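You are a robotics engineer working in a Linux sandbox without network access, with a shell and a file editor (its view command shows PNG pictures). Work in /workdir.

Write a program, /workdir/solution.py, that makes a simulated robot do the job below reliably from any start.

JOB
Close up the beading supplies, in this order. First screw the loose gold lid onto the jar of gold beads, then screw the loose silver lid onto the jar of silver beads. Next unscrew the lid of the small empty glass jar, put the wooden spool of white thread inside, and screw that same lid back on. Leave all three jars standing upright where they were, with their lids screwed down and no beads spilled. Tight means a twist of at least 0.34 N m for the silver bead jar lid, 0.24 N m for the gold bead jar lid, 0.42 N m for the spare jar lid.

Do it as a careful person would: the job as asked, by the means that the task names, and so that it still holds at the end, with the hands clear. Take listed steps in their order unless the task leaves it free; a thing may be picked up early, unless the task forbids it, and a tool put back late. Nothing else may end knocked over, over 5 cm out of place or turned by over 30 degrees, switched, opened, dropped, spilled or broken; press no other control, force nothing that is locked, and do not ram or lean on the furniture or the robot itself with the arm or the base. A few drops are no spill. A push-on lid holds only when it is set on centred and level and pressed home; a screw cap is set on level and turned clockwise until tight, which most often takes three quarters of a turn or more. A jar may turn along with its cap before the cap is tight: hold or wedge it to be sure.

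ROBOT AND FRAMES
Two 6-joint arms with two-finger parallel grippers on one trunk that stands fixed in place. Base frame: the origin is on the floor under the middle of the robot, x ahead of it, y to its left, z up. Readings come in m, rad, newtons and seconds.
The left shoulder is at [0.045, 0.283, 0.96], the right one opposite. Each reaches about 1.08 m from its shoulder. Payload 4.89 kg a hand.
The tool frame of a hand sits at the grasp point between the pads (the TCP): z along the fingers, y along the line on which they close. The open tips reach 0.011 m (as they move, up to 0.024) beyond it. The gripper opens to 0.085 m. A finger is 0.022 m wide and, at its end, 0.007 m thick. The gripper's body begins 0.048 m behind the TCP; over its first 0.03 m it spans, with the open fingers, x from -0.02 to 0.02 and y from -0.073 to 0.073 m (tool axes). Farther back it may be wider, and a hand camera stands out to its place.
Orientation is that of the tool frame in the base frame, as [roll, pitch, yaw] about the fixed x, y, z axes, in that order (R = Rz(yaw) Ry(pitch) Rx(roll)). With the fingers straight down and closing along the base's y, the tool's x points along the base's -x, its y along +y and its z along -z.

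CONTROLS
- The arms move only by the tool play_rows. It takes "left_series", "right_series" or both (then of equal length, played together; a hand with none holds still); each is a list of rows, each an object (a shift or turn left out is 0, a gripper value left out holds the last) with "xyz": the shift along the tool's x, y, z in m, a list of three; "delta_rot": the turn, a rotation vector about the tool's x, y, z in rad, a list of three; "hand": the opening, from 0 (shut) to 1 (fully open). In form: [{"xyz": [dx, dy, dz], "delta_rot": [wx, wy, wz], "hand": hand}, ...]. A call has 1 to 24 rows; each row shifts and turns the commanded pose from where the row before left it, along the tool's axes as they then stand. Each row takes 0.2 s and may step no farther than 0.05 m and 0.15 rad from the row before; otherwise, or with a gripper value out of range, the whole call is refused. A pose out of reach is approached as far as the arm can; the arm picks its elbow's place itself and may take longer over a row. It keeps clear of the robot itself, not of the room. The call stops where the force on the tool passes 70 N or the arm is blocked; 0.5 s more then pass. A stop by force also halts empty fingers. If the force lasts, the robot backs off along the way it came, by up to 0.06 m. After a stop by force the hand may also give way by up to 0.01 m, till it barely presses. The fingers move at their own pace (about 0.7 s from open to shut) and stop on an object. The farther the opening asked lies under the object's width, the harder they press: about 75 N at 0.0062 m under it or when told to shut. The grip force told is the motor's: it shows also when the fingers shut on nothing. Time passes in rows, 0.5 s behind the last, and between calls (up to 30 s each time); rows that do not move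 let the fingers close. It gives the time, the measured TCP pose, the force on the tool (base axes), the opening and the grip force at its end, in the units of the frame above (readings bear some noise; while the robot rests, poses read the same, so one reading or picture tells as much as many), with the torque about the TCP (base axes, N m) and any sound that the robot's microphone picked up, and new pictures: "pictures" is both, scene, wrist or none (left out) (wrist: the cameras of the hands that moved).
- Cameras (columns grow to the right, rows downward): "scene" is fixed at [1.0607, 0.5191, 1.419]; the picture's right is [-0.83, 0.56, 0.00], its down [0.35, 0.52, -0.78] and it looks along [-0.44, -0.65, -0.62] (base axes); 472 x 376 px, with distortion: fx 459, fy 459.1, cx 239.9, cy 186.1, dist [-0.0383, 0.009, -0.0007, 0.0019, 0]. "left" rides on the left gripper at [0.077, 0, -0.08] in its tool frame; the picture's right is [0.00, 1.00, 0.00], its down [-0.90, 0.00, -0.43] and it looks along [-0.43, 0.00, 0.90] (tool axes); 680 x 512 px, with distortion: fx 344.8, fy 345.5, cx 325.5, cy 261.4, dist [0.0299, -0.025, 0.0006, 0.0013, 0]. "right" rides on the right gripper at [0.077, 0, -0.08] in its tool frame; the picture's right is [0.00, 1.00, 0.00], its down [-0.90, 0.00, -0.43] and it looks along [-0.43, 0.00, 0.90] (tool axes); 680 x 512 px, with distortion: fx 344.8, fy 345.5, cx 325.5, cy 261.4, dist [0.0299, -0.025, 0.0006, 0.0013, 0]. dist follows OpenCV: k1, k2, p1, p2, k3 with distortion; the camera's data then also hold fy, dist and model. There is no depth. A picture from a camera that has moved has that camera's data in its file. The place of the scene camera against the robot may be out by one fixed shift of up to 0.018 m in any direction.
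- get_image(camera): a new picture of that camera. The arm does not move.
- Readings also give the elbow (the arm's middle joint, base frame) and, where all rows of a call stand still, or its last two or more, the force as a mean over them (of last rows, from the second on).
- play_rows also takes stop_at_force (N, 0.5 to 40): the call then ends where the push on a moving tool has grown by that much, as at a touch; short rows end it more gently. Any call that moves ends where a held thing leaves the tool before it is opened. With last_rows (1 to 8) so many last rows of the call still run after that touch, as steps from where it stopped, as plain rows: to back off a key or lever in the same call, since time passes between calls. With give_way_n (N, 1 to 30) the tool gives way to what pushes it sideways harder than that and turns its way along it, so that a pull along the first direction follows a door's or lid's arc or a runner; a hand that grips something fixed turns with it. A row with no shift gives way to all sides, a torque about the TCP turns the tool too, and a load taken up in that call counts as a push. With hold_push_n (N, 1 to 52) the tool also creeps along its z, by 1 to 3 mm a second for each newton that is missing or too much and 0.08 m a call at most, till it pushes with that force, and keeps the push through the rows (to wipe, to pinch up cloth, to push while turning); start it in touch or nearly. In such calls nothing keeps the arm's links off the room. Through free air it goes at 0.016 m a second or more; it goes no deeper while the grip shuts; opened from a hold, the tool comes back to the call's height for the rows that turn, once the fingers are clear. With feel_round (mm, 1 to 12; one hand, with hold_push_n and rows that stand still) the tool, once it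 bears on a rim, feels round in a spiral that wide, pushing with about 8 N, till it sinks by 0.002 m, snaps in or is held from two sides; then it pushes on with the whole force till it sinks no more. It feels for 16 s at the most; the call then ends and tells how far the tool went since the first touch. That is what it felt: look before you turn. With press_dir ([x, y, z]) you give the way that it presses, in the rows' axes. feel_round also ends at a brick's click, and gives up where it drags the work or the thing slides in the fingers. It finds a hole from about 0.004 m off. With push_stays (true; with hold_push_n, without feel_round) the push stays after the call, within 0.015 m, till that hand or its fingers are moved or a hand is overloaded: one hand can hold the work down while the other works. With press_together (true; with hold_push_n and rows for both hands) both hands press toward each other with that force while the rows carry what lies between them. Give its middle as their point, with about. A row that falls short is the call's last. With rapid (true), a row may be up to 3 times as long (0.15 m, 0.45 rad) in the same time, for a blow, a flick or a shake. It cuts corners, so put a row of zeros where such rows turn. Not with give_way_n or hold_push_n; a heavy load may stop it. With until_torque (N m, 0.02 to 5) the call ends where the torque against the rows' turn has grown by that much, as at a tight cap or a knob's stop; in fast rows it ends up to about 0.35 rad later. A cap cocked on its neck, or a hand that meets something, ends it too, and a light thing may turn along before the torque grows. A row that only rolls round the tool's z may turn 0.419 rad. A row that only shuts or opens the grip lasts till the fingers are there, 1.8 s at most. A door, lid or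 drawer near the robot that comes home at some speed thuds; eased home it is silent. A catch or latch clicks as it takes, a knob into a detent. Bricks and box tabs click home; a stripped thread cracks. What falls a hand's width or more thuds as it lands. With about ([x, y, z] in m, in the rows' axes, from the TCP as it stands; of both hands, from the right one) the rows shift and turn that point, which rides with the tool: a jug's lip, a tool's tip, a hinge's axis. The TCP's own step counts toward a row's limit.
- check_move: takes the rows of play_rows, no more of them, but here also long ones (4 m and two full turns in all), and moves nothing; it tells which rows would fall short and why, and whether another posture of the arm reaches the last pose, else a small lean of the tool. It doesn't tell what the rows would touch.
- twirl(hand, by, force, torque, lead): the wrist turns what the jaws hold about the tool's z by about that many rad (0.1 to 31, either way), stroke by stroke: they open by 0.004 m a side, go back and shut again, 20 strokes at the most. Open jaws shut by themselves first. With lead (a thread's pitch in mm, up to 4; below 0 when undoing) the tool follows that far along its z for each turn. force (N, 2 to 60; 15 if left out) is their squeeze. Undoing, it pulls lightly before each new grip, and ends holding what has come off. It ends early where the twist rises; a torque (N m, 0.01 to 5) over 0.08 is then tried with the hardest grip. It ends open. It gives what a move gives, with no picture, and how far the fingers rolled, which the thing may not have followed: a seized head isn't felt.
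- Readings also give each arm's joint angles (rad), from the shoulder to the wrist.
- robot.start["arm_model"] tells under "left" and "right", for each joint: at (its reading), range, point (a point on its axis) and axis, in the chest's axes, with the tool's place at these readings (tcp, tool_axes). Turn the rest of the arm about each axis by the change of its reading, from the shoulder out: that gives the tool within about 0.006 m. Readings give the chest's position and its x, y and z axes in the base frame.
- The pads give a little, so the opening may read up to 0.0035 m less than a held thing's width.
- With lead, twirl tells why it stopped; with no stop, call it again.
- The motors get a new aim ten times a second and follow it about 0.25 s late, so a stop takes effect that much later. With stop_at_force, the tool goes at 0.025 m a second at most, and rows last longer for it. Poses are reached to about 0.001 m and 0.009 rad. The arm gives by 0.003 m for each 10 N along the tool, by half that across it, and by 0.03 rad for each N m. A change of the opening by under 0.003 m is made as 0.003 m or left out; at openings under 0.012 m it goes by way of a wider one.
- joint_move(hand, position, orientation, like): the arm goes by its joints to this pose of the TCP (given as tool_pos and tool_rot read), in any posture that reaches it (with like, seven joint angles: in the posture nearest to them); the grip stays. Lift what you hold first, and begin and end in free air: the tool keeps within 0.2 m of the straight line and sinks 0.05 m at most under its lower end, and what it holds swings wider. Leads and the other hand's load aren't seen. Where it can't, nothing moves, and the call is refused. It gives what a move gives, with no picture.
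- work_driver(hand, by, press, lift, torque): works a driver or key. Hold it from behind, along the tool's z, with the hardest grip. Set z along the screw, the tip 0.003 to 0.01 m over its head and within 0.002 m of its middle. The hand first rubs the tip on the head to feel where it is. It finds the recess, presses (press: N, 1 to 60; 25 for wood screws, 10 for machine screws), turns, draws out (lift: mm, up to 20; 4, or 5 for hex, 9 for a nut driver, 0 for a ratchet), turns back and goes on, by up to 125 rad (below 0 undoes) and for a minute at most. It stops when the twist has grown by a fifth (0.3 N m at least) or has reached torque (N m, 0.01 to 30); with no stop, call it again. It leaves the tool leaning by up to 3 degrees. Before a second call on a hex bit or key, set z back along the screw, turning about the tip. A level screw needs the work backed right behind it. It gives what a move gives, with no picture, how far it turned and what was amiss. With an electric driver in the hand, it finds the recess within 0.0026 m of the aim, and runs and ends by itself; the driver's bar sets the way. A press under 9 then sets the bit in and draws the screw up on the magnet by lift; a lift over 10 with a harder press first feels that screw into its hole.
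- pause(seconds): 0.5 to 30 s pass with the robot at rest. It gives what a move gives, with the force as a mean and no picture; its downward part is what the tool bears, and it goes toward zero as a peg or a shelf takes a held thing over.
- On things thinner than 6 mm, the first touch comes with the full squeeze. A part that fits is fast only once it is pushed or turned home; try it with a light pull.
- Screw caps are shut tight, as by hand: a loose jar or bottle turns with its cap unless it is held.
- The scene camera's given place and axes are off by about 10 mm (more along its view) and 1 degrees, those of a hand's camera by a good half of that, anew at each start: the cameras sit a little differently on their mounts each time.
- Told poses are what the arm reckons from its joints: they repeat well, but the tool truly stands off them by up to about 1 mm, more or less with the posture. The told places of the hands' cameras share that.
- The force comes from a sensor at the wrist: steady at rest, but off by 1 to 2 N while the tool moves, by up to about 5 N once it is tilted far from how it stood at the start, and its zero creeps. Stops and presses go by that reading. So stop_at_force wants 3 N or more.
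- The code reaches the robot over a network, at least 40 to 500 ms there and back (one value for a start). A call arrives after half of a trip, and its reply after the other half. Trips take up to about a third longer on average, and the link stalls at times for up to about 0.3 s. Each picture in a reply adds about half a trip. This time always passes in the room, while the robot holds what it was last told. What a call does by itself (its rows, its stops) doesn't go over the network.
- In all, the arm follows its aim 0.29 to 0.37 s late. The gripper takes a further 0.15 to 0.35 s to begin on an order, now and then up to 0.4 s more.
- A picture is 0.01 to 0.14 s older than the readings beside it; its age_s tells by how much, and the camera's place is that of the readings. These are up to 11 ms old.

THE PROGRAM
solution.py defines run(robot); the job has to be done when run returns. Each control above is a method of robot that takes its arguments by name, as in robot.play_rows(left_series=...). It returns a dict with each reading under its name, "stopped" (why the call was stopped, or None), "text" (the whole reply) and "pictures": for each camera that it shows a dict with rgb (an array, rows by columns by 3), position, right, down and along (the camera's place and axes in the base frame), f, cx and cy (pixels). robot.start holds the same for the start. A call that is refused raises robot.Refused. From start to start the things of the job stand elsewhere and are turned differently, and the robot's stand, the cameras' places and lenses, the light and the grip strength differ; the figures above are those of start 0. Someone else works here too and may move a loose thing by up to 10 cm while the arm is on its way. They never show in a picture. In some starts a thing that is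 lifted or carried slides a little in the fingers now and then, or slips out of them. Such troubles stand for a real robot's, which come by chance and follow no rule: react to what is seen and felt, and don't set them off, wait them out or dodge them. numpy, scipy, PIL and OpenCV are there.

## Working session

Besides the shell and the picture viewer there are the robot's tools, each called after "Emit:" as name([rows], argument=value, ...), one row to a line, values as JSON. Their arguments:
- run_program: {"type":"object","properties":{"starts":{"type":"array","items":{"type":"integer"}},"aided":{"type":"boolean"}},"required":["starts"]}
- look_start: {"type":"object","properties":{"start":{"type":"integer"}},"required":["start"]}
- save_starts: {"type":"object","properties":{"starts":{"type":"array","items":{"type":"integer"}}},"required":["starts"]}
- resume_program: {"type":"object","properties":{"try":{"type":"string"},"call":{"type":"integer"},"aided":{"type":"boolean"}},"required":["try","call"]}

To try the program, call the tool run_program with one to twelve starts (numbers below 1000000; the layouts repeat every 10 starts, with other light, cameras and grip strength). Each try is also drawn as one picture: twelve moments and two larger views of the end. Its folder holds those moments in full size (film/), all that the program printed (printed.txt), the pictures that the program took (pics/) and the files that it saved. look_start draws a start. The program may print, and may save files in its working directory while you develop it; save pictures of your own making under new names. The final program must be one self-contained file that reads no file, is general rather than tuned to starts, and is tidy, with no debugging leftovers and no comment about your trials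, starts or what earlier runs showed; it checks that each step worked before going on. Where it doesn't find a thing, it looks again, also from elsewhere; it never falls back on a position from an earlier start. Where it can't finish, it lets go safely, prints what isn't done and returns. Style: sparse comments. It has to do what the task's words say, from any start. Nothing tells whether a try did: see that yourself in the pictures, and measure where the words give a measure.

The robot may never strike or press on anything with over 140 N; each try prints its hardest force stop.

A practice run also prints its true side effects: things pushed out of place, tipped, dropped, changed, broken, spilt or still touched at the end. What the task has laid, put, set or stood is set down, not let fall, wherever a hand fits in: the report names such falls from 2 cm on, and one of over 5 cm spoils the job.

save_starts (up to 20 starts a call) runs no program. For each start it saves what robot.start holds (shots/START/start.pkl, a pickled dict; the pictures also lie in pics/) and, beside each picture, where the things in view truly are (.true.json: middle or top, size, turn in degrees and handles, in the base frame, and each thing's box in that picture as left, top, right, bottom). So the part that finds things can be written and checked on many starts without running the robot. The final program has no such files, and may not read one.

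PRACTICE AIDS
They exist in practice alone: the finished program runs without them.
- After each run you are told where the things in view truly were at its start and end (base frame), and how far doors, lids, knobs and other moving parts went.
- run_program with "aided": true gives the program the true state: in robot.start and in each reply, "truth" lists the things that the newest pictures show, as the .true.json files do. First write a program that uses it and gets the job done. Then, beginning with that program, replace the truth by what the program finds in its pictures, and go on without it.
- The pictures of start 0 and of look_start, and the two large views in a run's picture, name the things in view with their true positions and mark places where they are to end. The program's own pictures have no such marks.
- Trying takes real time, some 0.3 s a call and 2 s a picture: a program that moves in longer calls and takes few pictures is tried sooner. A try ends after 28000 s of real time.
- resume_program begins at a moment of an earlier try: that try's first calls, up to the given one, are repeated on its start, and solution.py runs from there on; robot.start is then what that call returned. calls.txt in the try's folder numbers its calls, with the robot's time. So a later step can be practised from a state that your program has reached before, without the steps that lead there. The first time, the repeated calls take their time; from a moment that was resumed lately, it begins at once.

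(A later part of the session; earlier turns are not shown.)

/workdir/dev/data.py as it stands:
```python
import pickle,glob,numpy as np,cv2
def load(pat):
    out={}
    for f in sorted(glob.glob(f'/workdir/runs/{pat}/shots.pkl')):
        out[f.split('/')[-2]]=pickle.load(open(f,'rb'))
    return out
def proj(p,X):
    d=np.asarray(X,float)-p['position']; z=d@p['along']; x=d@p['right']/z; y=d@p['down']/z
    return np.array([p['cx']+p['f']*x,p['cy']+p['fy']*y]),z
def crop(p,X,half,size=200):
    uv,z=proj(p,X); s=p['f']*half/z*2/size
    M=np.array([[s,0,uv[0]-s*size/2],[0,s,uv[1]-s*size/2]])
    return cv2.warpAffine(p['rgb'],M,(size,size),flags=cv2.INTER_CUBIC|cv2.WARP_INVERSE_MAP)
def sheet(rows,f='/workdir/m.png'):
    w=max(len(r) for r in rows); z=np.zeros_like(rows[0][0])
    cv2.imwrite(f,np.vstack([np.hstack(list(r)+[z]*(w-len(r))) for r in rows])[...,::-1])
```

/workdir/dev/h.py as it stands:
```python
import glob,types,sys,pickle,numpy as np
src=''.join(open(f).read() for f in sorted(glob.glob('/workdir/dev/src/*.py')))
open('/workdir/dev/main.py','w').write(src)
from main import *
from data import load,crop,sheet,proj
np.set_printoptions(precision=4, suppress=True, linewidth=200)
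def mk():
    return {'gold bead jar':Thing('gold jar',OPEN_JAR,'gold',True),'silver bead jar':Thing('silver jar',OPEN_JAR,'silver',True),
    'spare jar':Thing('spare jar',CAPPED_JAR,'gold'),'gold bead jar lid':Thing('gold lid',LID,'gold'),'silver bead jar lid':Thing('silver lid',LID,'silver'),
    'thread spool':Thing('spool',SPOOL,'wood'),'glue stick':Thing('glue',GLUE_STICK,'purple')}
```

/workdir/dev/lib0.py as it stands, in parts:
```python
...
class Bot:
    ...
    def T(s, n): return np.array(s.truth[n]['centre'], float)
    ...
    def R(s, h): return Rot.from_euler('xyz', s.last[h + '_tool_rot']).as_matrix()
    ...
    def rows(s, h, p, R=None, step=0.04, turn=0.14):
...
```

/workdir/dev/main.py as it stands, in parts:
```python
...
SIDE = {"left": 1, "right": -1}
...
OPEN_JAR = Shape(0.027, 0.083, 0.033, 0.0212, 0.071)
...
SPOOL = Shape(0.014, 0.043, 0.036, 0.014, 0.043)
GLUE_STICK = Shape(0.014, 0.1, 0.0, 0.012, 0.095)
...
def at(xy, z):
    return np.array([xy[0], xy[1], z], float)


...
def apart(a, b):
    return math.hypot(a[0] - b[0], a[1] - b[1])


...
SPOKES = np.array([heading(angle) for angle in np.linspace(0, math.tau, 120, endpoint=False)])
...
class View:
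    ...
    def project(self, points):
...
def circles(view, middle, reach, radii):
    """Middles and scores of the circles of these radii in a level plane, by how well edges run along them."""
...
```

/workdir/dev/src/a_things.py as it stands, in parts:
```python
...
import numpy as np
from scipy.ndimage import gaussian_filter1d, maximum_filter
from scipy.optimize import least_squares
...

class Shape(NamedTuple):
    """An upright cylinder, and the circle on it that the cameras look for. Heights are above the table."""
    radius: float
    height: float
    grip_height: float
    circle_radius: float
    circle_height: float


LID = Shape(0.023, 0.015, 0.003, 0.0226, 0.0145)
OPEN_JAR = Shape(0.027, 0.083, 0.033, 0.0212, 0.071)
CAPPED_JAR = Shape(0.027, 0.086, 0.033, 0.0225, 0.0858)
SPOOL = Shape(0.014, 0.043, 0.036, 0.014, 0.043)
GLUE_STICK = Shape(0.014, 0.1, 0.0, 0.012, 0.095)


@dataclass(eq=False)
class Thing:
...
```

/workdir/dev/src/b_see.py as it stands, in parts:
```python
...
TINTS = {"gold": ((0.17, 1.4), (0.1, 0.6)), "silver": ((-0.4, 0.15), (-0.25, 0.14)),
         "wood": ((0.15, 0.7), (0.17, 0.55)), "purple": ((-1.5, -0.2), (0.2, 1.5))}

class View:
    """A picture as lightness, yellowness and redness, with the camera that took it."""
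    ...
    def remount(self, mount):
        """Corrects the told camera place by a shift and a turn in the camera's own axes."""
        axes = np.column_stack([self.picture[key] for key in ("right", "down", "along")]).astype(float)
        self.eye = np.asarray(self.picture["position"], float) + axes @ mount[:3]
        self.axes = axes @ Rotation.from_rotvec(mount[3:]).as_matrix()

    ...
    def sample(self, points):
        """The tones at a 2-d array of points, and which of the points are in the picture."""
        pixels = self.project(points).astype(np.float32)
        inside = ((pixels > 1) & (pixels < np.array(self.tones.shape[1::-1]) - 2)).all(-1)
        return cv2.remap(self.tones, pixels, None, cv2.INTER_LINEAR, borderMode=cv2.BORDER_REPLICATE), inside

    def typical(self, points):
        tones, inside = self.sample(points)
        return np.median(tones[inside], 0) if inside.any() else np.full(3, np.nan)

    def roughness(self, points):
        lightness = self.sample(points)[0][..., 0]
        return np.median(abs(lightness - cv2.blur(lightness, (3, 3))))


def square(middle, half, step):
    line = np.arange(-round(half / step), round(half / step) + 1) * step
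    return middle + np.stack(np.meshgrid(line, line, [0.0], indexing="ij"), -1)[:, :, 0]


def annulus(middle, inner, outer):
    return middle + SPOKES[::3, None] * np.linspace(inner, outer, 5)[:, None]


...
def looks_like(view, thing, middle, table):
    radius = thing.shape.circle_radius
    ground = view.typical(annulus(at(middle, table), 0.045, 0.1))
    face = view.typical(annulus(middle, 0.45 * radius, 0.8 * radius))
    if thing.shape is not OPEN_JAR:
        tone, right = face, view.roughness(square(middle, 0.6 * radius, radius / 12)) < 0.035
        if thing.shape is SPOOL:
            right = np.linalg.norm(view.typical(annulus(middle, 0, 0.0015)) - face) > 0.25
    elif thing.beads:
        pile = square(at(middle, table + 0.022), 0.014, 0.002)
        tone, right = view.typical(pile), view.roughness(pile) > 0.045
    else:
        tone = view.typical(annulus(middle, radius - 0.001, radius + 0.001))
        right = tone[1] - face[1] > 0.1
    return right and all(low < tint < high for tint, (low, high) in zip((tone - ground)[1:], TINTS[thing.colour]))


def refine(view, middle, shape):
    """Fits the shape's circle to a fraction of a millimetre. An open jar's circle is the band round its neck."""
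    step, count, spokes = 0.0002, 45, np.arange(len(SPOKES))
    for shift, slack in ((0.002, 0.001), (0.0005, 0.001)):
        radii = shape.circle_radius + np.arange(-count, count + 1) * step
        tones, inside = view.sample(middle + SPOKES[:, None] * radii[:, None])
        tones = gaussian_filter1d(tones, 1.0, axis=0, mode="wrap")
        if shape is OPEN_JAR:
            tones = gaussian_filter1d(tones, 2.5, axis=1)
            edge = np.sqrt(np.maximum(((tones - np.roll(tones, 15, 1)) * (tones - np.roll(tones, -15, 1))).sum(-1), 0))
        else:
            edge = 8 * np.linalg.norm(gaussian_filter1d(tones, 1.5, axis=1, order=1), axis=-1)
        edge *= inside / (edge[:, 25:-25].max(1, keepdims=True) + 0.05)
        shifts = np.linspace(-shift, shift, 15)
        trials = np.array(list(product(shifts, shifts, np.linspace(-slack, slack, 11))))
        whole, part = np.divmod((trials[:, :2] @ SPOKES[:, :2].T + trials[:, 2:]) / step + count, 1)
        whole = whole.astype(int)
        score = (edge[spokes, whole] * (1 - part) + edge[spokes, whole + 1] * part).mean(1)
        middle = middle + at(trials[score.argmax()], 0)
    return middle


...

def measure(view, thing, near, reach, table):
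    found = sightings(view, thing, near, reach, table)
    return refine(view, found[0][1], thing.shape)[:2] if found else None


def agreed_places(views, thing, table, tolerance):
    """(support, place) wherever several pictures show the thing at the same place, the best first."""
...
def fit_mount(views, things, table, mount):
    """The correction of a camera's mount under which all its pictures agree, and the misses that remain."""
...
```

View /workdir/m.png

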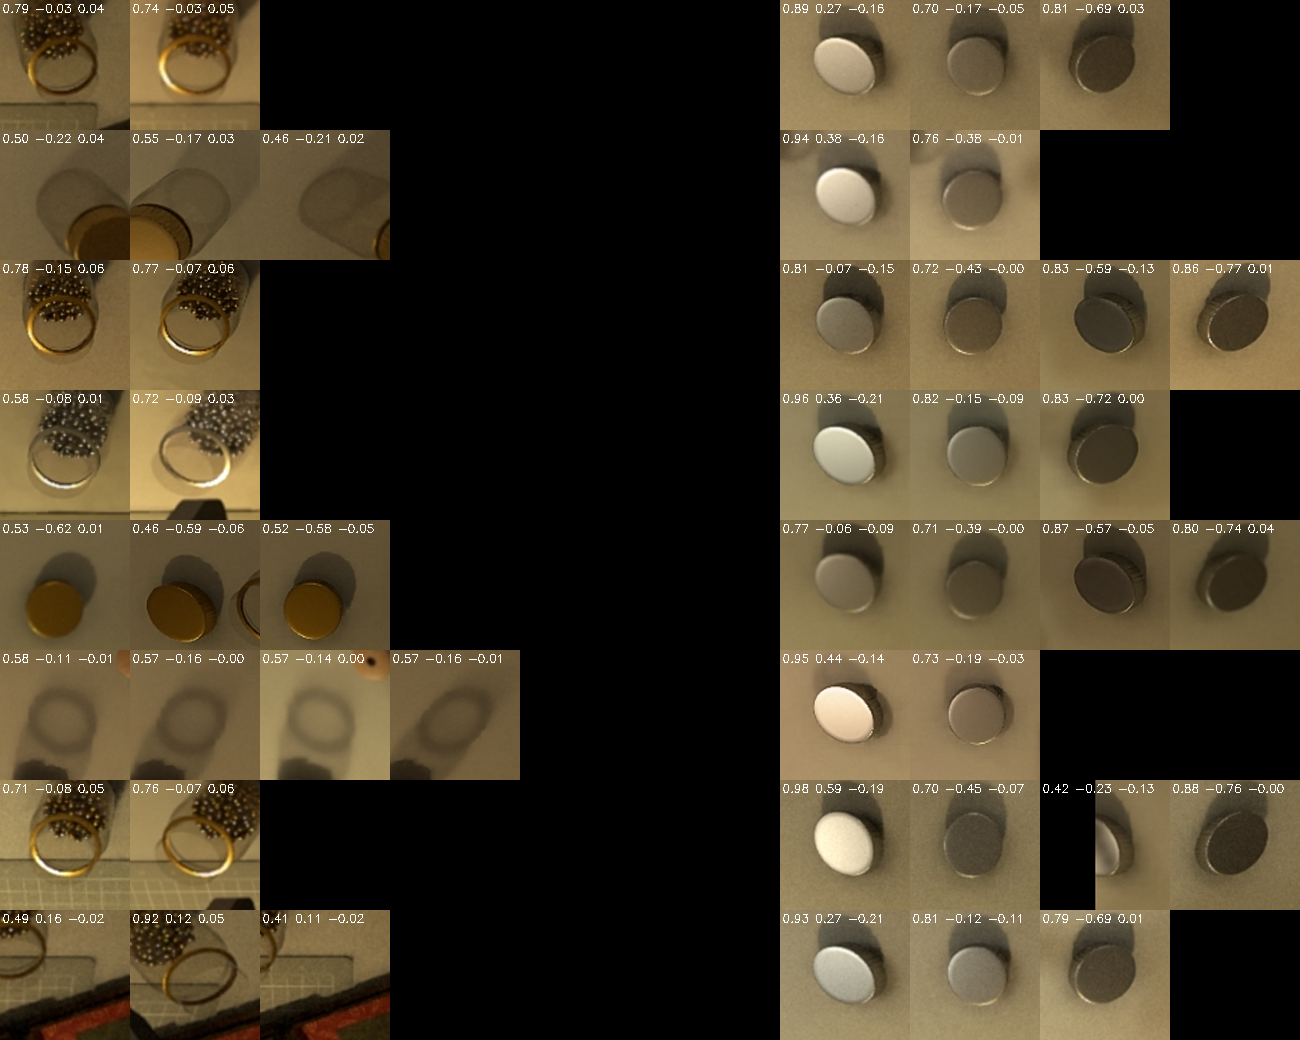

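```bash
cd /workdir/dev; python3 - <<'E'
f='src/b_see.py'; s=open(f).read()
s=s.replace('''    def roughness(self, points):
        lightness = self.sample(points)[0][..., 0]
        return np.median(abs(lightness - cv2.blur(lightness, (3, 3))))''','''    def roughness(self, points, share):
        lightness = self.sample(points)[0][..., 0]
        return np.quantile(abs(lightness - cv2.blur(lightness, (3, 3))), share)''')
s=s.replace('''    if thing.shape is not OPEN_JAR:
        tone, right = face, view.roughness(square(middle, 0.6 * radius, radius / 12)) < 0.035
        if thing.shape is SPOOL:
            right = np.linalg.norm(view.typical(annulus(middle, 0, 0.0015)) - face) > 0.25
    elif thing.beads:
        pile = square(at(middle, table + 0.022), 0.014, 0.002)
        tone, right = view.typical(pile), view.roughness(pile) > 0.045
''','''    if thing.shape is SPOOL:
        tone, right = face, np.linalg.norm(view.typical(annulus(middle, 0, 0.0015)) - face) > 0.25
    elif thing.shape is not OPEN_JAR:
        distinct = abs(face[0] - ground[0]) > 0.25 or not -0.05 < face[1] - ground[1] < 0.15
        tone, right = face, distinct and view.roughness(square(middle, 0.55 * radius, radius / 12), 0.85) < 0.06
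    elif thing.beads:
        pile = square(at(middle, table + 0.022), 0.014, 0.002)
        tone, right = view.typical(pile), view.roughness(pile, 0.5) > 0.045
''')
s=s.replace('"purple": ((-1.5, -0.2), (0.2, 1.5))','"purple": ((-1.0, -0.05), (0.2, 1.0))')
open(f,'w').write(s)
E
cat > t.py <<'E'
from h import *
import time,collections
D=load('007*'); E=collections.defaultdict(list); M={}
for k,ps in D.items():
    vs=[View(p['cam'],p,np.zeros(6)) for p in ps if p['tag']=='survey']; T=mk(); t0=time.time()
    s=''
    for n,t in T.items():
        pl=agreed_places(vs,t,0.75,0.025); tr=np.array(vs[-1].picture['truth'][n]['centre'][:2])
        good=max([w for w,p in pl if apart(p,tr)<0.025],default=0); bad=max([w for w,p in pl if apart(p,tr)>=0.025],default=0)
        s+=f"{t.name} {good:.2f}/{bad:.2f} | "; t.xy=pl[0][1]
    print(k[-2:],s)
    for hand in SIDE:
        cv=[View(hand,p,np.zeros(6)) for p in ps if p['cam']==hand and (p['tag']=='survey' or p['tag'].startswith('cal'))]
        t0=time.time(); m,seen=fit_mount(cv,[t for t in T.values() if t.shape is not GLUE_STICK],0.75,np.zeros(6)); M[k,hand]=m
        print('   ',hand,m,collections.Counter(t.name for _,t in seen).most_common(),f'{time.time()-t0:.1f}s')
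        for p in ps:
            if p['cam']==hand and ':' in p['tag'] and p['tag'].split(':')[0] in('hover','low'):
                n=p['tag'].split(':')[1]; v=View(hand,p,m); tr=np.array(p['truth'][n]['centre'][:2])
                xy=measure(v,T[n],tr,0.03,0.75)
                if xy is None: print('MISSED',k,p['tag']); continue
                E[p['tag']].append(1000*(p['R'].T@at(xy-tr,0))[:2])
pickle.dump(M,open('fix.pkl','wb'))
np.set_printoptions(precision=1)
for k,e in E.items(): e=np.array(e); print(k,'x',e[:,0],'y',e[:,1])
E
python3 t.py
```

```text
21 gold jar 2.02/0.00 | silver jar 1.06/0.00 | spare jar 3.08/0.98 | gold lid 2.56/0.24 | silver lid 1.59/0.47 | spool 2.71/0.00 | glue 1.29/0.00 | 
    left [ 0.0023 -0.0009  0.0035  0.005   0.0091  0.0045] [('spare jar', 9), ('gold jar', 2), ('silver jar', 1), ('gold lid', 1), ('spool', 1)] 2.2s
    right [ 0.0033  0.0004 -0.0077  0.0011  0.013   0.0107] [('silver jar', 8), ('gold lid', 7), ('spool', 7), ('gold jar', 6), ('silver lid', 4), ('spare jar', 3)] 3.5s
MISSED 007_start21 hover:silver bead jar lid
MISSED 007_start21 low:silver bead jar lid
22 gold jar 1.95/0.00 | silver jar 0.56/0.00 | spare jar 2.48/1.15 | gold lid 3.04/0.31 | silver lid 1.26/0.20 | spool 1.98/0.00 | glue 1.71/0.00 | 
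    left [-0.0041  0.003   0.0083 -0.0133  0.0148  0.0018] [('spare jar', 8), ('spool', 6), ('gold jar', 3), ('gold lid', 1)] 2.4s
    right [-0.001   0.0022 -0.0012  0.0006 -0.0061  0.004 ] [('gold jar', 8), ('gold lid', 8), ('spool', 5), ('silver lid', 4), ('spare jar', 3), ('silver jar', 1)] 3.7s
23 gold jar 2.09/0.00 | silver jar 0.55/0.00 | spare jar 2.37/0.67 | gold lid 3.23/0.00 | silver lid 2.11/0.23 | spool 1.54/0.00 | glue 1.29/0.00 | 
    left [ 0.0028 -0.0079 -0.0122  0.0051 -0.001  -0.0006] [('spool', 9), ('spare jar', 8), ('silver jar', 3), ('gold jar', 2), ('gold lid', 2), ('silver lid', 1)] 3.6s
    right [-0.0024  0.0009 -0.0109  0.0004  0.0051  0.0016] [('gold jar', 8), ('gold lid', 7), ('silver jar', 6), ('silver lid', 4), ('spare jar', 1)] 3.6s
MISSED 007_start23 hover:silver bead jar lid
MISSED 007_start23 low:silver bead jar lid
24 gold jar 1.43/0.00 | silver jar 0.80/0.00 | spare jar 3.01/0.95 | gold lid 2.60/0.32 | silver lid 1.99/0.31 | spool 1.36/0.00 | glue 1.41/0.00 | 
    left [ 0.0065  0.     -0.0003 -0.0018 -0.0029  0.0053] [('spare jar', 9), ('spool', 8), ('gold jar', 6), ('silver jar', 1), ('gold lid', 1)] 3.3s
    right [ 0.0005  0.0021  0.0071 -0.0061 -0.0036 -0.0075] [('gold lid', 8), ('silver jar', 5), ('silver lid', 5), ('gold jar', 4), ('spare jar', 2), ('spool', 1)] 3.2s
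MISSED 007_start24 low:silver bead jar lid
25 gold jar 1.86/0.00 | silver jar 0.42/0.00 | spare jar 2.29/0.00 | gold lid 3.40/0.00 | silver lid 1.92/0.19 | spool 1.50/0.24 | glue 1.34/0.00 | 
    left [-0.0038 -0.0039 -0.0004 -0.0127 -0.0076 -0.0005] [('spare jar', 9), ('spool', 9), ('gold lid', 2), ('gold jar', 1), ('silver lid', 1)] 2.4s
    right [-0.0033  0.0001 -0.0074 -0.0069  0.0088  0.0099] [('gold jar', 7), ('gold lid', 7), ('silver lid', 4), ('silver jar', 2), ('spare jar', 1)] 2.8s
26 gold jar 1.63/0.00 | silver jar 0.64/0.00 | spare jar 3.04/0.00 | gold lid 2.52/1.02 | silver lid 0.00/0.24 | spool 2.22/0.19 | glue 1.31/0.00 | 
    left [ 0.0021  0.0077 -0.0151 -0.0145  0.001   0.0014] [('spare jar', 7), ('spool', 6), ('silver lid', 2), ('gold jar', 1), ('gold lid', 1)] 2.3s
    right [-0.0014  0.0032 -0.006  -0.0102 -0.0018  0.0075] [('gold lid', 8), ('spool', 7), ('gold jar', 6), ('spare jar', 4), ('silver jar', 3)] 3.0s
MISSED 007_start26 hover:silver bead jar lid
MISSED 007_start26 low:silver bead jar lid
27 gold jar 1.24/0.00 | silver jar 0.62/0.00 | spare jar 2.35/0.89 | gold lid 2.78/0.00 | silver lid 1.96/0.27 | spool 2.87/0.17 | glue 1.37/0.00 | 
    left [ 0.0016 -0.0004 -0.002  -0.0145 -0.007   0.0041] [('spare jar', 9), ('spool', 9), ('silver jar', 2), ('gold jar', 1), ('gold lid', 1)] 3.3s
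    right [-0.0032  0.0022  0.0007  0.0103 -0.003  -0.0059] [('gold lid', 8), ('silver lid', 7), ('silver jar', 4), ('spool', 3), ('gold jar', 2), ('spare jar', 1)] 3.4s
MISSED 007_start27 low:silver bead jar lid
28 gold jar 1.94/0.00 | silver jar 0.81/0.00 | spare jar 2.73/0.00 | gold lid 2.48/0.00 | silver lid 1.85/0.31 | spool 2.30/0.00 | glue 1.40/0.00 | 
    left [-0.0025  0.0013 -0.011  -0.0128 -0.0044  0.002 ] [('spool', 8), ('spare jar', 8), ('gold jar', 2), ('silver jar', 2), ('gold lid', 1)] 2.3s
    right [ 0.0003  0.0011  0.0015 -0.003   0.0015  0.0023] [('gold lid', 8), ('gold jar', 6), ('silver lid', 5), ('silver jar', 4), ('spare jar', 1)] 3.4s
MISSED 007_start28 hover:silver bead jar lid
MISSED 007_start28 low:silver bead jar lid
hover:gold bead jar x [3.  0.3 0.5 1.6 2.3 0.3 1.7 0.7] y [ 0.1  0.  -1.1  0.3 -0.3  0.4  0.1 -0.9]
hover:silver bead jar x [-0.7  0.4  3.3  0.9 -0.   1.4  2.6  1.6] y [ 0.6  0.4 -0.3 -0.  -0.2  0.7 -1.3  0.4]
hover:gold bead jar lid x [-1.1  0.  -1.  -0.3 -0.1 -0.9  1.  -0.6] y [ 0.5  0.  -1.  -0.3 -0.6  0.3  0.6  0.2]
low:gold bead jar lid x [-2.9 -1.4 -1.7 -0.9 -2.4 -1.5  0.1 -0.8] y [ 0.9  0.2 -0.8  0.1 -0.2  0.7  0.3 -0.4]
hover:thread spool x [-1.  -0.1  0.2 -0.2  1.4 -0.1  1.1  0.6] y [ 0.4 -0.3  0.7  0.7 -0.4  0.6  1.3 -1. ]
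low:thread spool x [-1.7 -0.4  1.   0.2  2.2 -0.   1.4  1.7] y [ 0.4 -0.   0.8  0.5 -0.5  0.4  1.   0.6]
hover:silver bead jar lid x [-2.   0.6 22.6  1.5] y [-0.   1.5  3.1  1.5]
low:silver bead jar lid x [-2.7 24.4] y [0.4 3.3]
```

```bash
cd /workdir/dev; cat > t.py <<'E'
from h import *
D=load('007*'); M=pickle.load(open('fix.pkl','rb')); rows=[]
for tag in ('hover:silver bead jar lid','low:silver bead jar lid','low:gold bead jar lid','hover:silver bead jar','hover:gold bead jar'):
  row=[]
  for k,ps in D.items():
    for p in ps:
        if p['tag']==tag:
            n=tag.split(':')[1]; t=mk()[n]
            v=View(p['cam'],p,M[k,p['cam']]); c=at(p['truth'][n]['centre'],0.75+t.shape.circle_height)
            g=square(c,0.04,0.00036)
            im=cv2.remap(p['rgb'],v.project(g).astype(np.float32),None,cv2.INTER_CUBIC)
            d=v.typical(annulus(c,0.01,0.018))-v.typical(annulus(at(c,.75),.045,.1))
            rr=t.shape.circle_radius+np.array([-0.0017, 0.0018] if t.shape is OPEN_JAR else [0.0])
            sc=sorted([round(s,2) for _,s in circles(v,c,0.03,rr)])[::-1]
            for a in SPOKES[::10]: cv2.circle(im,tuple(np.round(111+a[1::-1]*t.shape.circle_radius/0.00036).astype(int).tolist()),1,(255,0,0),-1)
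            cv2.putText(im,f'{d[0]:.2f} {d[1]:.2f} r{v.roughness(square(c,0.0124,0.0019),0.85):.3f}',(2,12),0,0.42,(255,255,255))
            cv2.putText(im,' '.join(map(str,sc[:3])),(2,216),0,0.42,(255,255,255)); row.append(im); break
  rows.append(row)
sheet(rows)
E
python3 t.py
```

```text
(no output)
```

View /workdir/m.png

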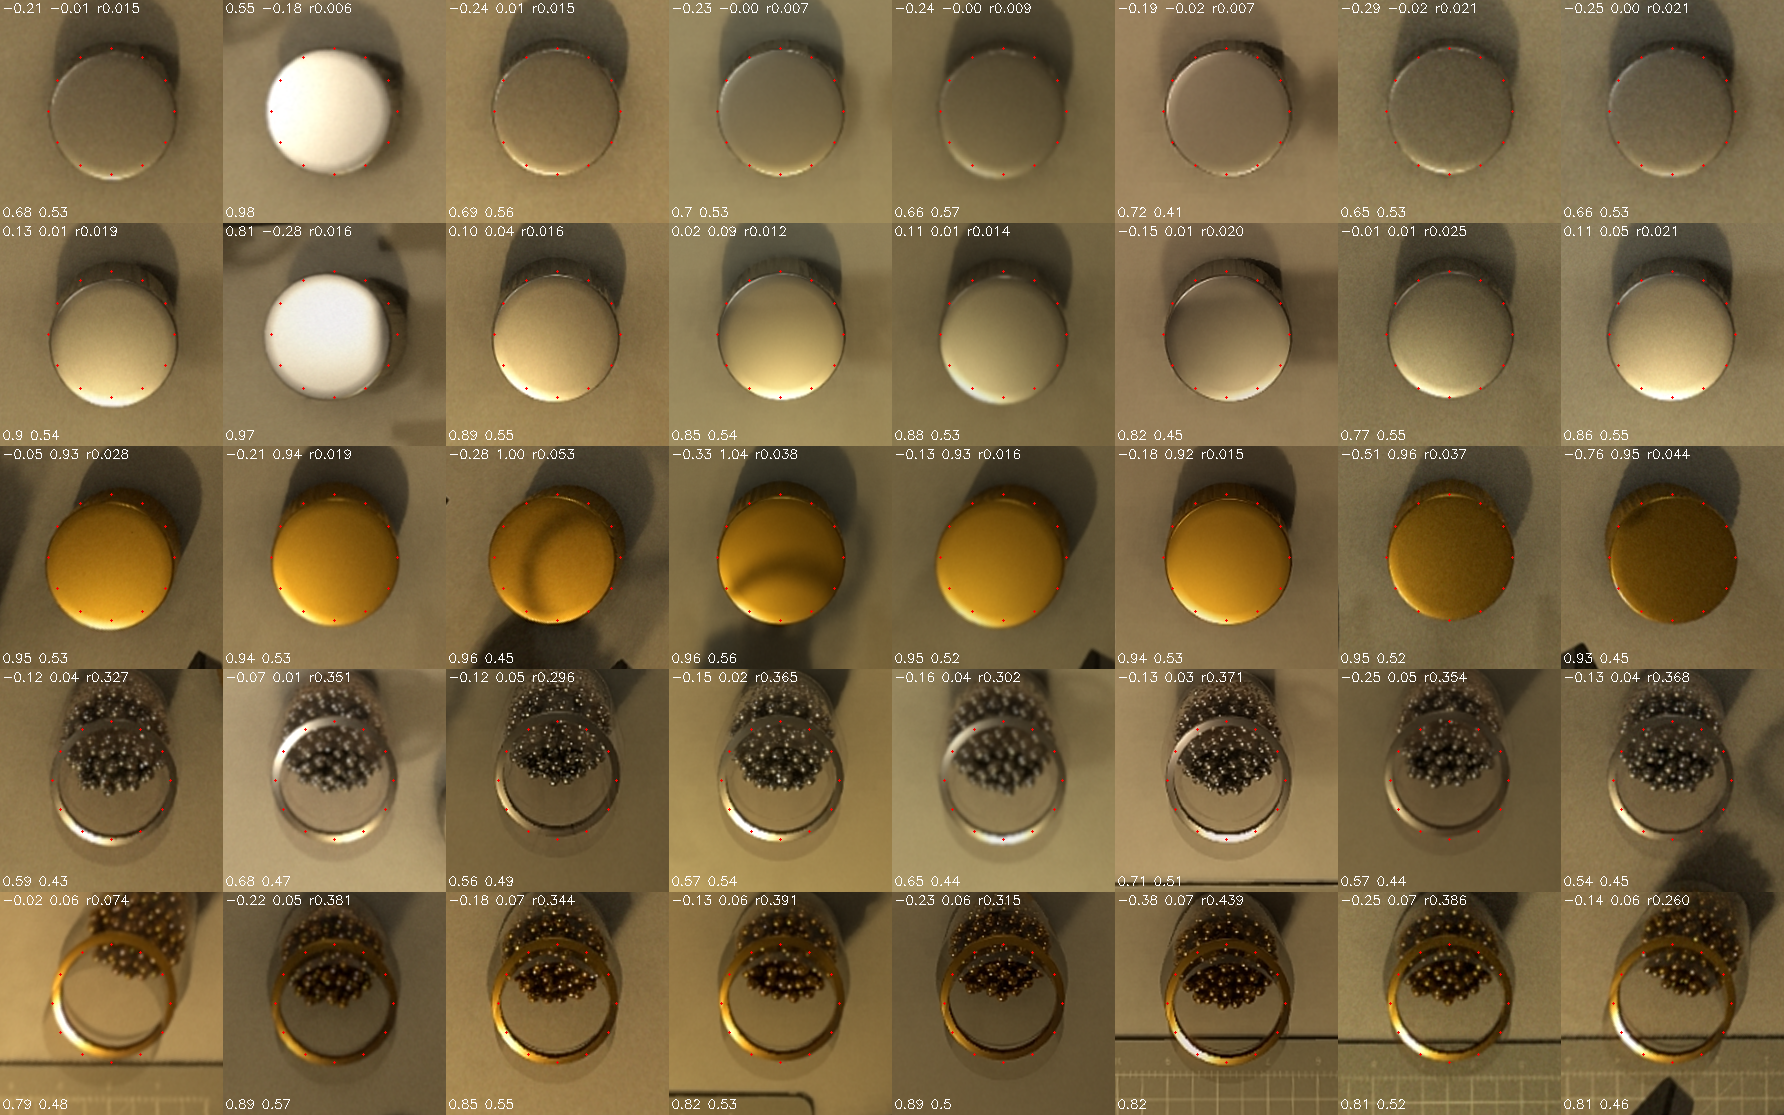

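```bash
cd /workdir/dev; cat > t.py <<'E'
from h import *
D=load('007*'); M=pickle.load(open('fix.pkl','rb')); rows=[]
for tag in ('hover:silver bead jar','hover:gold bead jar'):
  row=[]
  for k in ('007_start26','007_start24'):
    for p in D[k]:
        if p['tag']==tag:
            n=tag.split(':')[1]; t=mk()[n]
            v=View(p['cam'],p,M[k,p['cam']]); c=at(p['truth'][n]['centre'],0.818)
            g=square(c,0.035,0.0001)
            im=cv2.remap(p['rgb'],v.project(g).astype(np.float32),None,cv2.INTER_CUBIC)
            im=(255*(im/255.)**0.7).astype(np.uint8)
            for r in (0.02,0.023):
              for a in SPOKES[::5]: cv2.circle(im,tuple(np.round(350+a[1::-1]*r/0.0001).astype(int).tolist()),1,(255,0,0),-1)
            print(v.eye-c); row.append(im); break
  rows.append(row)
sheet(rows)
E
python3 t.py
```

```text
[-0.0754 -0.0016  0.1693]
[-0.0714  0.0022  0.1559]
[-0.0766 -0.0017  0.1688]
[-0.0774  0.0071  0.162 ]
```

View /workdir/m.png

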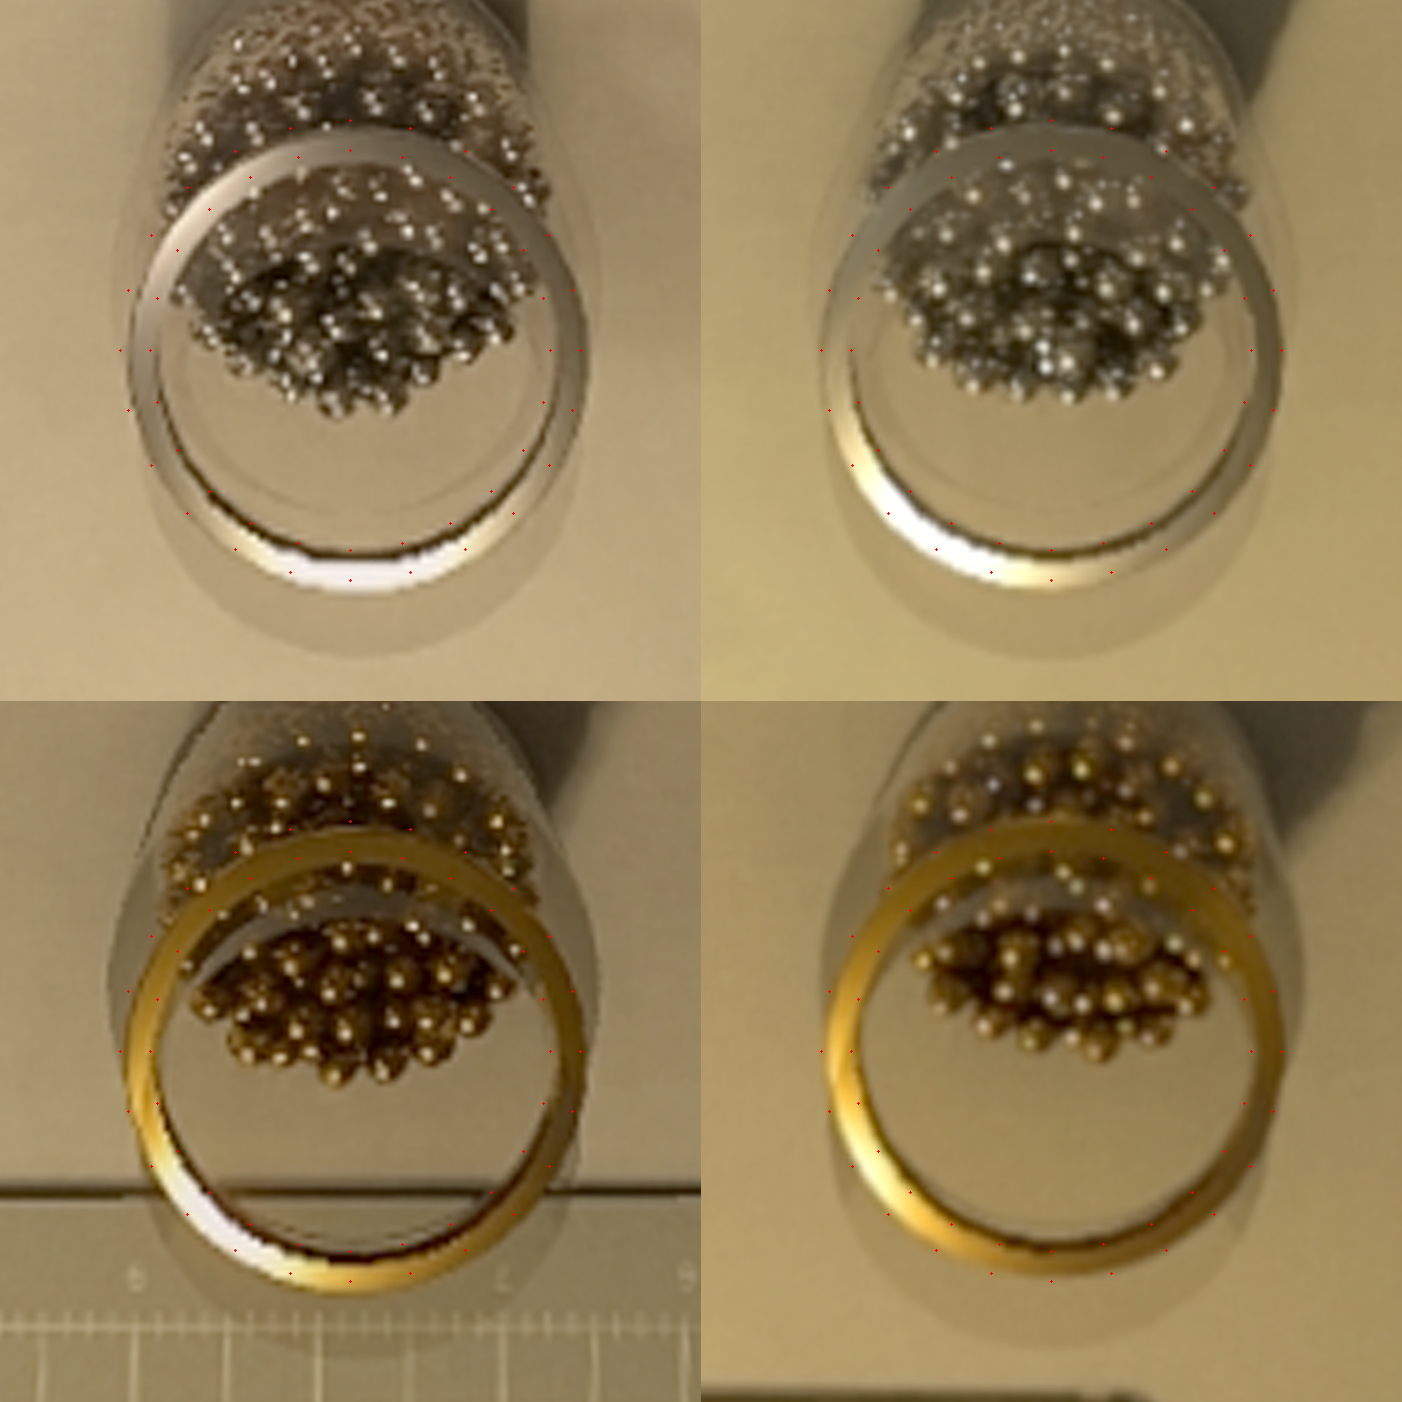

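```bash
cd /workdir/dev; python3 - <<'E'
f='src/a_things.py'; s=open(f).read()
a=s.index('class Shape'); b=s.index('@dataclass')
s=s[:a]+'''class Shape(NamedTuple):
    """An upright cylinder, and the circular edges on it that the cameras look for. Heights are above the table."""
    radius: float
    height: float
    grip_height: float
    edge_height: float
    edge_radii: tuple


LID = Shape(0.023, 0.015, 0.003, 0.0148, (0.0226,))
OPEN_JAR = Shape(0.027, 0.083, 0.033, 0.0685, (0.0198, 0.023))
CAPPED_JAR = Shape(0.027, 0.086, 0.033, 0.0858, (0.0225,))
SPOOL = Shape(0.014, 0.043, 0.036, 0.043, (0.014,))
GLUE_STICK = Shape(0.014, 0.1, 0.0, 0.095, (0.012,))


'''+s[b:]
open(f,'w').write(s)
f='src/b_see.py'; s=open(f).read()
s=s.replace('radius = thing.shape.circle_radius','radius = np.mean(thing.shape.edge_radii)').replace('circle_height','edge_height')
s=s.replace('''        distinct = abs(face[0] - ground[0]) > 0.25 or not -0.05 < face[1] - ground[1] < 0.15
        tone, right = face, distinct and view.roughness(square(middle, 0.55 * radius, radius / 12), 0.85) < 0.06
''','''        tone, right = face, view.roughness(square(middle, 0.55 * radius, radius / 12), 0.85) < 0.08
''')
a=s.index('def refine'); b=s.index('def measure')
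s=s[:a]+'''def refine(view, middle, radii):
    """Fits circular edges to a fraction of a millimetre."""
    step, margin = 0.0002, 30
    along = np.arange(radii[0] - margin * step, radii[-1] + margin * step, step)
    for shift in (0.002, 0.0005):
        tones, inside = view.sample(middle + SPOKES[:, None] * along[:, None])
        tones = gaussian_filter1d(tones, 1.5, axis=0, mode="wrap")
        edge = inside * np.linalg.norm(gaussian_filter1d(tones, 1.5, axis=1, order=1), axis=-1)
        edge /= edge[:, 15:-15].max(1, keepdims=True) + 0.006
        shifts = np.linspace(-shift, shift, 15)
        trials = np.array(list(product(shifts, shifts, np.linspace(-0.0008, 0.0008, 9))))
        offsets = trials[:, :2] @ SPOKES[:, :2].T + trials[:, 2:] - along[0]
        spokes = np.broadcast_to(np.arange(len(SPOKES)), offsets.shape)
        score = sum(map_coordinates(edge, [spokes, (radius + offsets) / step], order=1).sum(1) for radius in radii)
        middle = middle + at(trials[score.argmax()], 0)
    return middle


def sightings(view, thing, near, reach, table):
    """(score, place) of all that looks like the thing within reach of a place, the best first."""
    found = circles(view, at(near, table + thing.shape.edge_height), reach, thing.shape.edge_radii)
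    found = [(score, middle) for middle, score in found if looks_like(view, thing, middle, table)]
    return sorted(found, key=lambda each: -each[0])


'''+s[b:]
s=s.replace('refine(view, found[0][1], thing.shape)','refine(view, found[0][1], thing.shape.edge_radii)')
open(f,'w').write(s)
f='src/a_things.py'; s=open(f).read()
s=s.replace('gaussian_filter1d, maximum_filter','gaussian_filter1d, map_coordinates, maximum_filter'); open(f,'w').write(s)
E
cat > t.py <<'E'
from h import *
import collections
D=load('007*'); M=pickle.load(open('fix.pkl','rb')); obs=[]; T=mk(); names=[n for n in T if 'glue' not in n]; cams=list(M)
for k,ps in D.items():
    for p in ps:
        if p['tag'].split(':')[0] in ('held','grip','lost'): continue
        v=View(p['cam'],p,M[k,p['cam']])
        for n in names:
            tr=np.array(p['truth'][n]['centre'][:2]); t=T[n]
            xy=measure(v,t,tr,0.008,0.75)
            if xy is not None:
                z=0.75+t.shape.edge_height; obs.append((k,p['cam'],p['tag'],n,tr,z,v.project(at(xy,z)),View(p['cam'],dict(p,rgb=np.zeros((2,2,3))),np.zeros(6))))
        del v
for o in obs: o[-1].picture={a:b for a,b in o[-1].picture.items() if a!='truth'}
pickle.dump(obs,open('/tmp/obs.pkl','wb')); print(len(obs))
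E
python3 t.py; cat > t2.py <<'E'
from h import *
import collections
obs=pickle.load(open('/tmp/obs.pkl','rb')); M=pickle.load(open('fix.pkl','rb'))
names=sorted({o[3] for o in obs}); H=collections.defaultdict(list); R=collections.defaultdict(list)
for cam in M:
    ob=[o for o in obs if (o[0],o[1])==cam]
    keys=sorted({(o[3],tuple(o[4])) for o in ob})
    def res(x):
        out=[]
        for o in ob:
            v=o[-1]; v.remount(x[:6]); i=keys.index((o[3],tuple(o[4])))
            out.append((v.project(at(o[4]+x[12+2*i:14+2*i],o[5]+x[6+names.index(o[3])]))-o[6])/0.5)
        return np.r_[np.ravel(out),x[6:12]/0.002,x[12:]/0.001]
    s=least_squares(res,np.r_[M[cam],np.zeros(6+2*len(keys))],x_scale=0.01,loss='soft_l1'); r=res(s.x)[:2*len(ob)].reshape(-1,2)*0.5
    print(cam,s.x[:6],(1000*s.x[6:12]).round(1),np.median(np.linalg.norm(r,axis=1)).round(2))
    for o,e in zip(ob,r): R[o[3],o[2].split(':')[0]].append(e)
    for n in names:
        if sum(o[3]==n for o in ob)>=5: H[n].append(s.x[6+names.index(n)])
print(names); print({n:(round(1000*np.median(h),2),round(1000*np.std(h),2)) for n,h in H.items()})
for k in sorted(R): print(k,len(R[k]),np.median(R[k],0).round(2),np.median(np.abs(R[k]),0).round(2),np.abs(R[k]).max(0).round(1))
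E
python3 t2.py
```

```text
562
('007_start21', 'left') [ 0.0026 -0.0004  0.0022  0.0026  0.007   0.0028] [ 0.6 -1.6  0.3 -0.   2.2 -1.2] 0.25
('007_start21', 'right') [ 0.0027 -0.0026 -0.0049 -0.0066  0.0146  0.0103] [-0.6  0.1 -0.1  0.6  1.  -1.4] 0.39
('007_start22', 'left') [-0.0038  0.0052  0.0081 -0.0033  0.013  -0.0008] [-0.3  0.6  0.  -0.   1.4 -2. ] 0.39
('007_start22', 'right') [-0.0025  0.0006  0.0007 -0.0027 -0.0012  0.0025] [-0.6  0.3  0.3  0.3  1.  -1.4] 0.49
('007_start23', 'left') [ 0.0029 -0.0063 -0.0115  0.0125 -0.0008 -0.0013] [-1.5  1.3  0.4  0.   0.9 -1.5] 0.42
('007_start23', 'right') [-0.002  -0.0003 -0.0084  0.0007  0.0045  0.0034] [-0.8  0.3 -1.4  0.5  1.   0. ] 0.28
('007_start24', 'left') [ 0.0065  0.0004 -0.0009 -0.0004 -0.0035  0.0056] [ 0.2 -1.2  0.2 -0.   1.1 -0.7] 0.32
('007_start24', 'right') [ 0.0005  0.0009  0.0091 -0.0084 -0.003  -0.0064] [ 0.1 -0.4  0.5 -0.3  1.2 -1.3] 0.65
('007_start25', 'left') [-0.0037 -0.003  -0.0003 -0.0088 -0.0084  0.0003] [-0.8  1.4  0.   0.2  0.5 -1.3] 0.38
('007_start25', 'right') [-0.0039 -0.0024 -0.0045 -0.0125  0.0114  0.0087] [-1.1 -0.2 -0.1  0.5  0.9 -0. ] 0.52
('007_start26', 'left') [ 0.0025  0.0087 -0.0153 -0.0104  0.0001 -0.0057] [ 0.1  0.   0.   0.   0.9 -1. ] 0.18
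('007_start26', 'right') [-0.0017  0.0019 -0.005  -0.0131 -0.0004  0.0074] [-0.   0.8 -0.5 -0.2  1.  -1.6] 0.4
('007_start27', 'left') [ 0.0014  0.0006 -0.0016 -0.0098 -0.0054  0.0031] [-1.1  1.3  0.5 -0.   0.7 -1.4] 0.39
('007_start27', 'right') [-0.0032  0.0027  0.0013  0.0123 -0.0028 -0.0057] [-1.4  0.5 -0.2  0.7  1.3 -1.2] 0.58
('007_start28', 'left') [-0.0026  0.0033 -0.0103 -0.0065 -0.0037  0.0007] [ 0.3 -3.2  0.5  0.   1.9 -0.4] 0.27
('007_start28', 'right') [ 0.0003  0.0003  0.0033 -0.004   0.0026  0.0031] [ 0.1  0.2 -1.  -0.2  1.3 -0. ] 0.46
['gold bead jar', 'gold bead jar lid', 'silver bead jar', 'silver bead jar lid', 'spare jar', 'thread spool']
{'spare jar': (np.float64(0.95), np.float64(0.53)), 'gold bead jar': (np.float64(-0.58), np.float64(0.45)), 'gold bead jar lid': (np.float64(0.24), np.float64(0.34)), 'silver bead jar': (np.float64(-0.15), np.float64(0.7)), 'silver bead jar lid': (np.float64(0.36), np.float64(0.39)), 'thread spool': (np.float64(-1.36), np.float64(0.43))}
('gold bead jar', 'cal') 43 [-0.07 -0.01] [0.24 0.18] [2.1 0.9]
('gold bead jar', 'hover') 21 [-0.08  0.1 ] [0.18 0.21] [1.6 1.1]
('gold bead jar', 'survey') 27 [-0.   -0.09] [0.21 0.12] [1.5 0.7]
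('gold bead jar lid', 'cal') 48 [-0.01  0.11] [0.33 0.26] [1.2 1.8]
('gold bead jar lid', 'hover') 28 [ 0.02 -0.15] [0.17 0.36] [1.4 1.2]
('gold bead jar lid', 'low') 9 [-0.26 -0.45] [0.37 0.45] [0.6 1.3]
('gold bead jar lid', 'survey') 27 [-0.04  0.38] [0.23 0.59] [1.8 1.7]
('silver bead jar', 'cal') 32 [-0.12 -0.02] [0.34 0.34] [29.  20.1]
('silver bead jar', 'hover') 19 [0.11 0.02] [0.2  0.31] [1.5 1.4]
('silver bead jar', 'survey') 22 [ 0.05 -0.12] [0.18 0.23] [0.9 1.2]
('silver bead jar lid', 'cal') 30 [0.13 0.09] [0.21 0.31] [0.9 1.3]
('silver bead jar lid', 'hover') 20 [-0.    0.02] [0.24 0.1 ] [3.6 3.1]
('silver bead jar lid', 'low') 8 [ 0.12 -0.09] [0.13 0.13] [1.4 0.9]
('silver bead jar lid', 'survey') 24 [0.   0.24] [0.27 0.4 ] [1.4 0.9]
('spare jar', 'cal') 60 [-0.   -0.02] [0.17 0.16] [0.8 0.6]
('spare jar', 'hover') 7 [ 0.15 -0.14] [0.38 0.16] [0.8 0.5]
('spare jar', 'low') 2 [-0.18  0.23] [0.2  0.23] [0.4 0.3]
('spare jar', 'survey') 28 [-0.07 -0.03] [0.29 0.14] [1.  1.1]
('thread spool', 'cal') 55 [-0.04 -0.02] [0.17 0.14] [1.6 1.2]
('thread spool', 'hover') 16 [ 0.07 -0.03] [0.21 0.13] [0.4 0.5]
('thread spool', 'low') 9 [0.03 0.13] [0.12 0.13] [0.8 0.5]
('thread spool', 'survey') 27 [0.13 0.01] [0.14 0.13] [0.5 0.7]
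```

```bash
cd /workdir/dev; sed -i 's/0.003, 0.0148,/0.003, 0.015,/; s/0.033, 0.0685,/0.033, 0.068,/; s/0.033, 0.0858,/0.033, 0.0867,/; s/0.036, 0.043, (0.014/0.036, 0.0413, (0.014/' src/a_things.py
cat > t3.py <<'E'
from h import *
import time,collections
D=load('007*'); E=collections.defaultdict(list); M={}
for k,ps in D.items():
    vs=[View(p['cam'],p,np.zeros(6)) for p in ps if p['tag']=='survey']; T=mk(); t0=time.time()
    s=''
    for n,t in T.items():
        pl=agreed_places(vs,t,0.75,0.025); tr=np.array(vs[-1].picture['truth'][n]['centre'][:2])
        good=max([w for w,p in pl if apart(p,tr)<0.025],default=0); bad=max([w for w,p in pl if apart(p,tr)>=0.025],default=0)
        s+=f"{t.name} {good:.2f}/{bad:.2f} | "; t.xy=pl[0][1]
    print(k[-2:],s)
    for hand in SIDE:
        cv=[View(hand,p,np.zeros(6)) for p in ps if p['cam']==hand and (p['tag']=='survey' or p['tag'].startswith('cal'))]
        t0=time.time(); m,seen=fit_mount(cv,[t for t in T.values() if t.shape is not GLUE_STICK],0.75,np.zeros(6)); M[k,hand]=m
        for p in ps:
            if p['cam']==hand and ':' in p['tag'] and p['tag'].split(':')[0] in('hover','low'):
                n=p['tag'].split(':')[1]; v=View(hand,p,m); tr=np.array(p['truth'][n]['centre'][:2])
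                xy=measure(v,T[n],tr,0.03,0.75)
                if xy is None: print('MISSED',k,p['tag']); continue
                E[p['tag']].append(1000*(p['R'].T@at(xy-tr,0))[:2])
pickle.dump(M,open('fix.pkl','wb'))
np.set_printoptions(precision=1)
for k,e in E.items(): e=np.array(e); print(k,'x',e[:,0],'y',e[:,1])
E
python3 t3.py
```

```text
21 gold jar 1.94/0.00 | silver jar 1.10/0.00 | spare jar 3.06/0.97 | gold lid 2.56/0.33 | silver lid 1.58/0.48 | spool 2.72/0.00 | glue 1.29/0.00 | 
22 gold jar 1.95/0.00 | silver jar 0.56/0.00 | spare jar 2.46/1.15 | gold lid 3.03/0.31 | silver lid 1.24/0.29 | spool 1.99/0.00 | glue 1.71/0.00 | 
23 gold jar 2.06/0.00 | silver jar 0.56/0.00 | spare jar 2.39/0.65 | gold lid 3.23/0.00 | silver lid 2.05/0.28 | spool 1.54/0.00 | glue 1.29/0.00 | 
24 gold jar 1.44/0.00 | silver jar 0.81/0.00 | spare jar 3.05/0.94 | gold lid 2.61/0.32 | silver lid 1.99/0.34 | spool 1.36/0.00 | glue 1.41/0.00 | 
25 gold jar 1.85/0.00 | silver jar 0.40/0.00 | spare jar 2.29/0.00 | gold lid 3.40/0.00 | silver lid 1.98/0.25 | spool 1.51/0.31 | glue 1.34/0.00 | 
26 gold jar 1.55/0.00 | silver jar 0.63/0.00 | spare jar 3.04/0.00 | gold lid 2.52/1.03 | silver lid 1.23/0.75 | spool 2.24/0.22 | glue 1.31/0.00 | 
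27 gold jar 1.19/0.00 | silver jar 0.65/0.00 | spare jar 2.39/0.88 | gold lid 2.79/0.00 | silver lid 2.05/0.44 | spool 2.84/0.17 | glue 1.37/0.00 | 
28 gold jar 1.90/0.00 | silver jar 0.82/0.00 | spare jar 2.69/0.00 | gold lid 2.49/0.37 | silver lid 1.83/0.94 | spool 2.29/0.00 | glue 1.40/0.00 | 
hover:gold bead jar x [ 0.2  0.3  0.6  0.4  0.6 -0.3  0.3 -0.4] y [-0.3 -0.4 -0.4  0.4 -0.   0.6 -0.  -0.3]
hover:silver bead jar x [-0.4 -0.   0.4 -0.3 -0.  -0.4  1.  -0.3] y [ 0.4 -0.3 -0.3 -0.3 -0.3  0.8 -1.1 -0.4]
hover:silver bead jar lid x [-0.1 -1.1  0.9  1.5  0.3  0.   1.5  1. ] y [ 1.  -0.4  0.   1.5 -0.4  0.3  1.6  1.5]
low:silver bead jar lid x [-0.3 -0.8  0.4  0.1  0.7  0.   0.4 -0. ] y [ 0.1 -0.2  0.1 -0.4  0.1  0.3  0.7 -0.9]
hover:gold bead jar lid x [ 0.1  0.9 -0.1  0.3  1.1 -0.3  1.3 -0.1] y [ 0.4 -0.4 -0.7 -0.3 -0.7  0.6  0.6  0.4]
low:gold bead jar lid x [-0.   0.4 -0.1  0.1  0.2  0.   0.7 -0.3] y [ 0.8 -0.6 -0.3 -0.2 -0.5  0.9  0.3  0.5]
hover:thread spool x [-0.1  0.  -0.7 -0.7  0.6 -0.1  0.3 -0.4] y [ 0.3 -0.7  0.8  0.2 -0.1  0.6  1.4 -1. ]
low:thread spool x [-0.4  0.  -0.3 -0.7  0.5  0.3  0.   0.3] y [ 0.3 -0.7  0.8  0.2 -0.3  0.4  1.   0.2]
```

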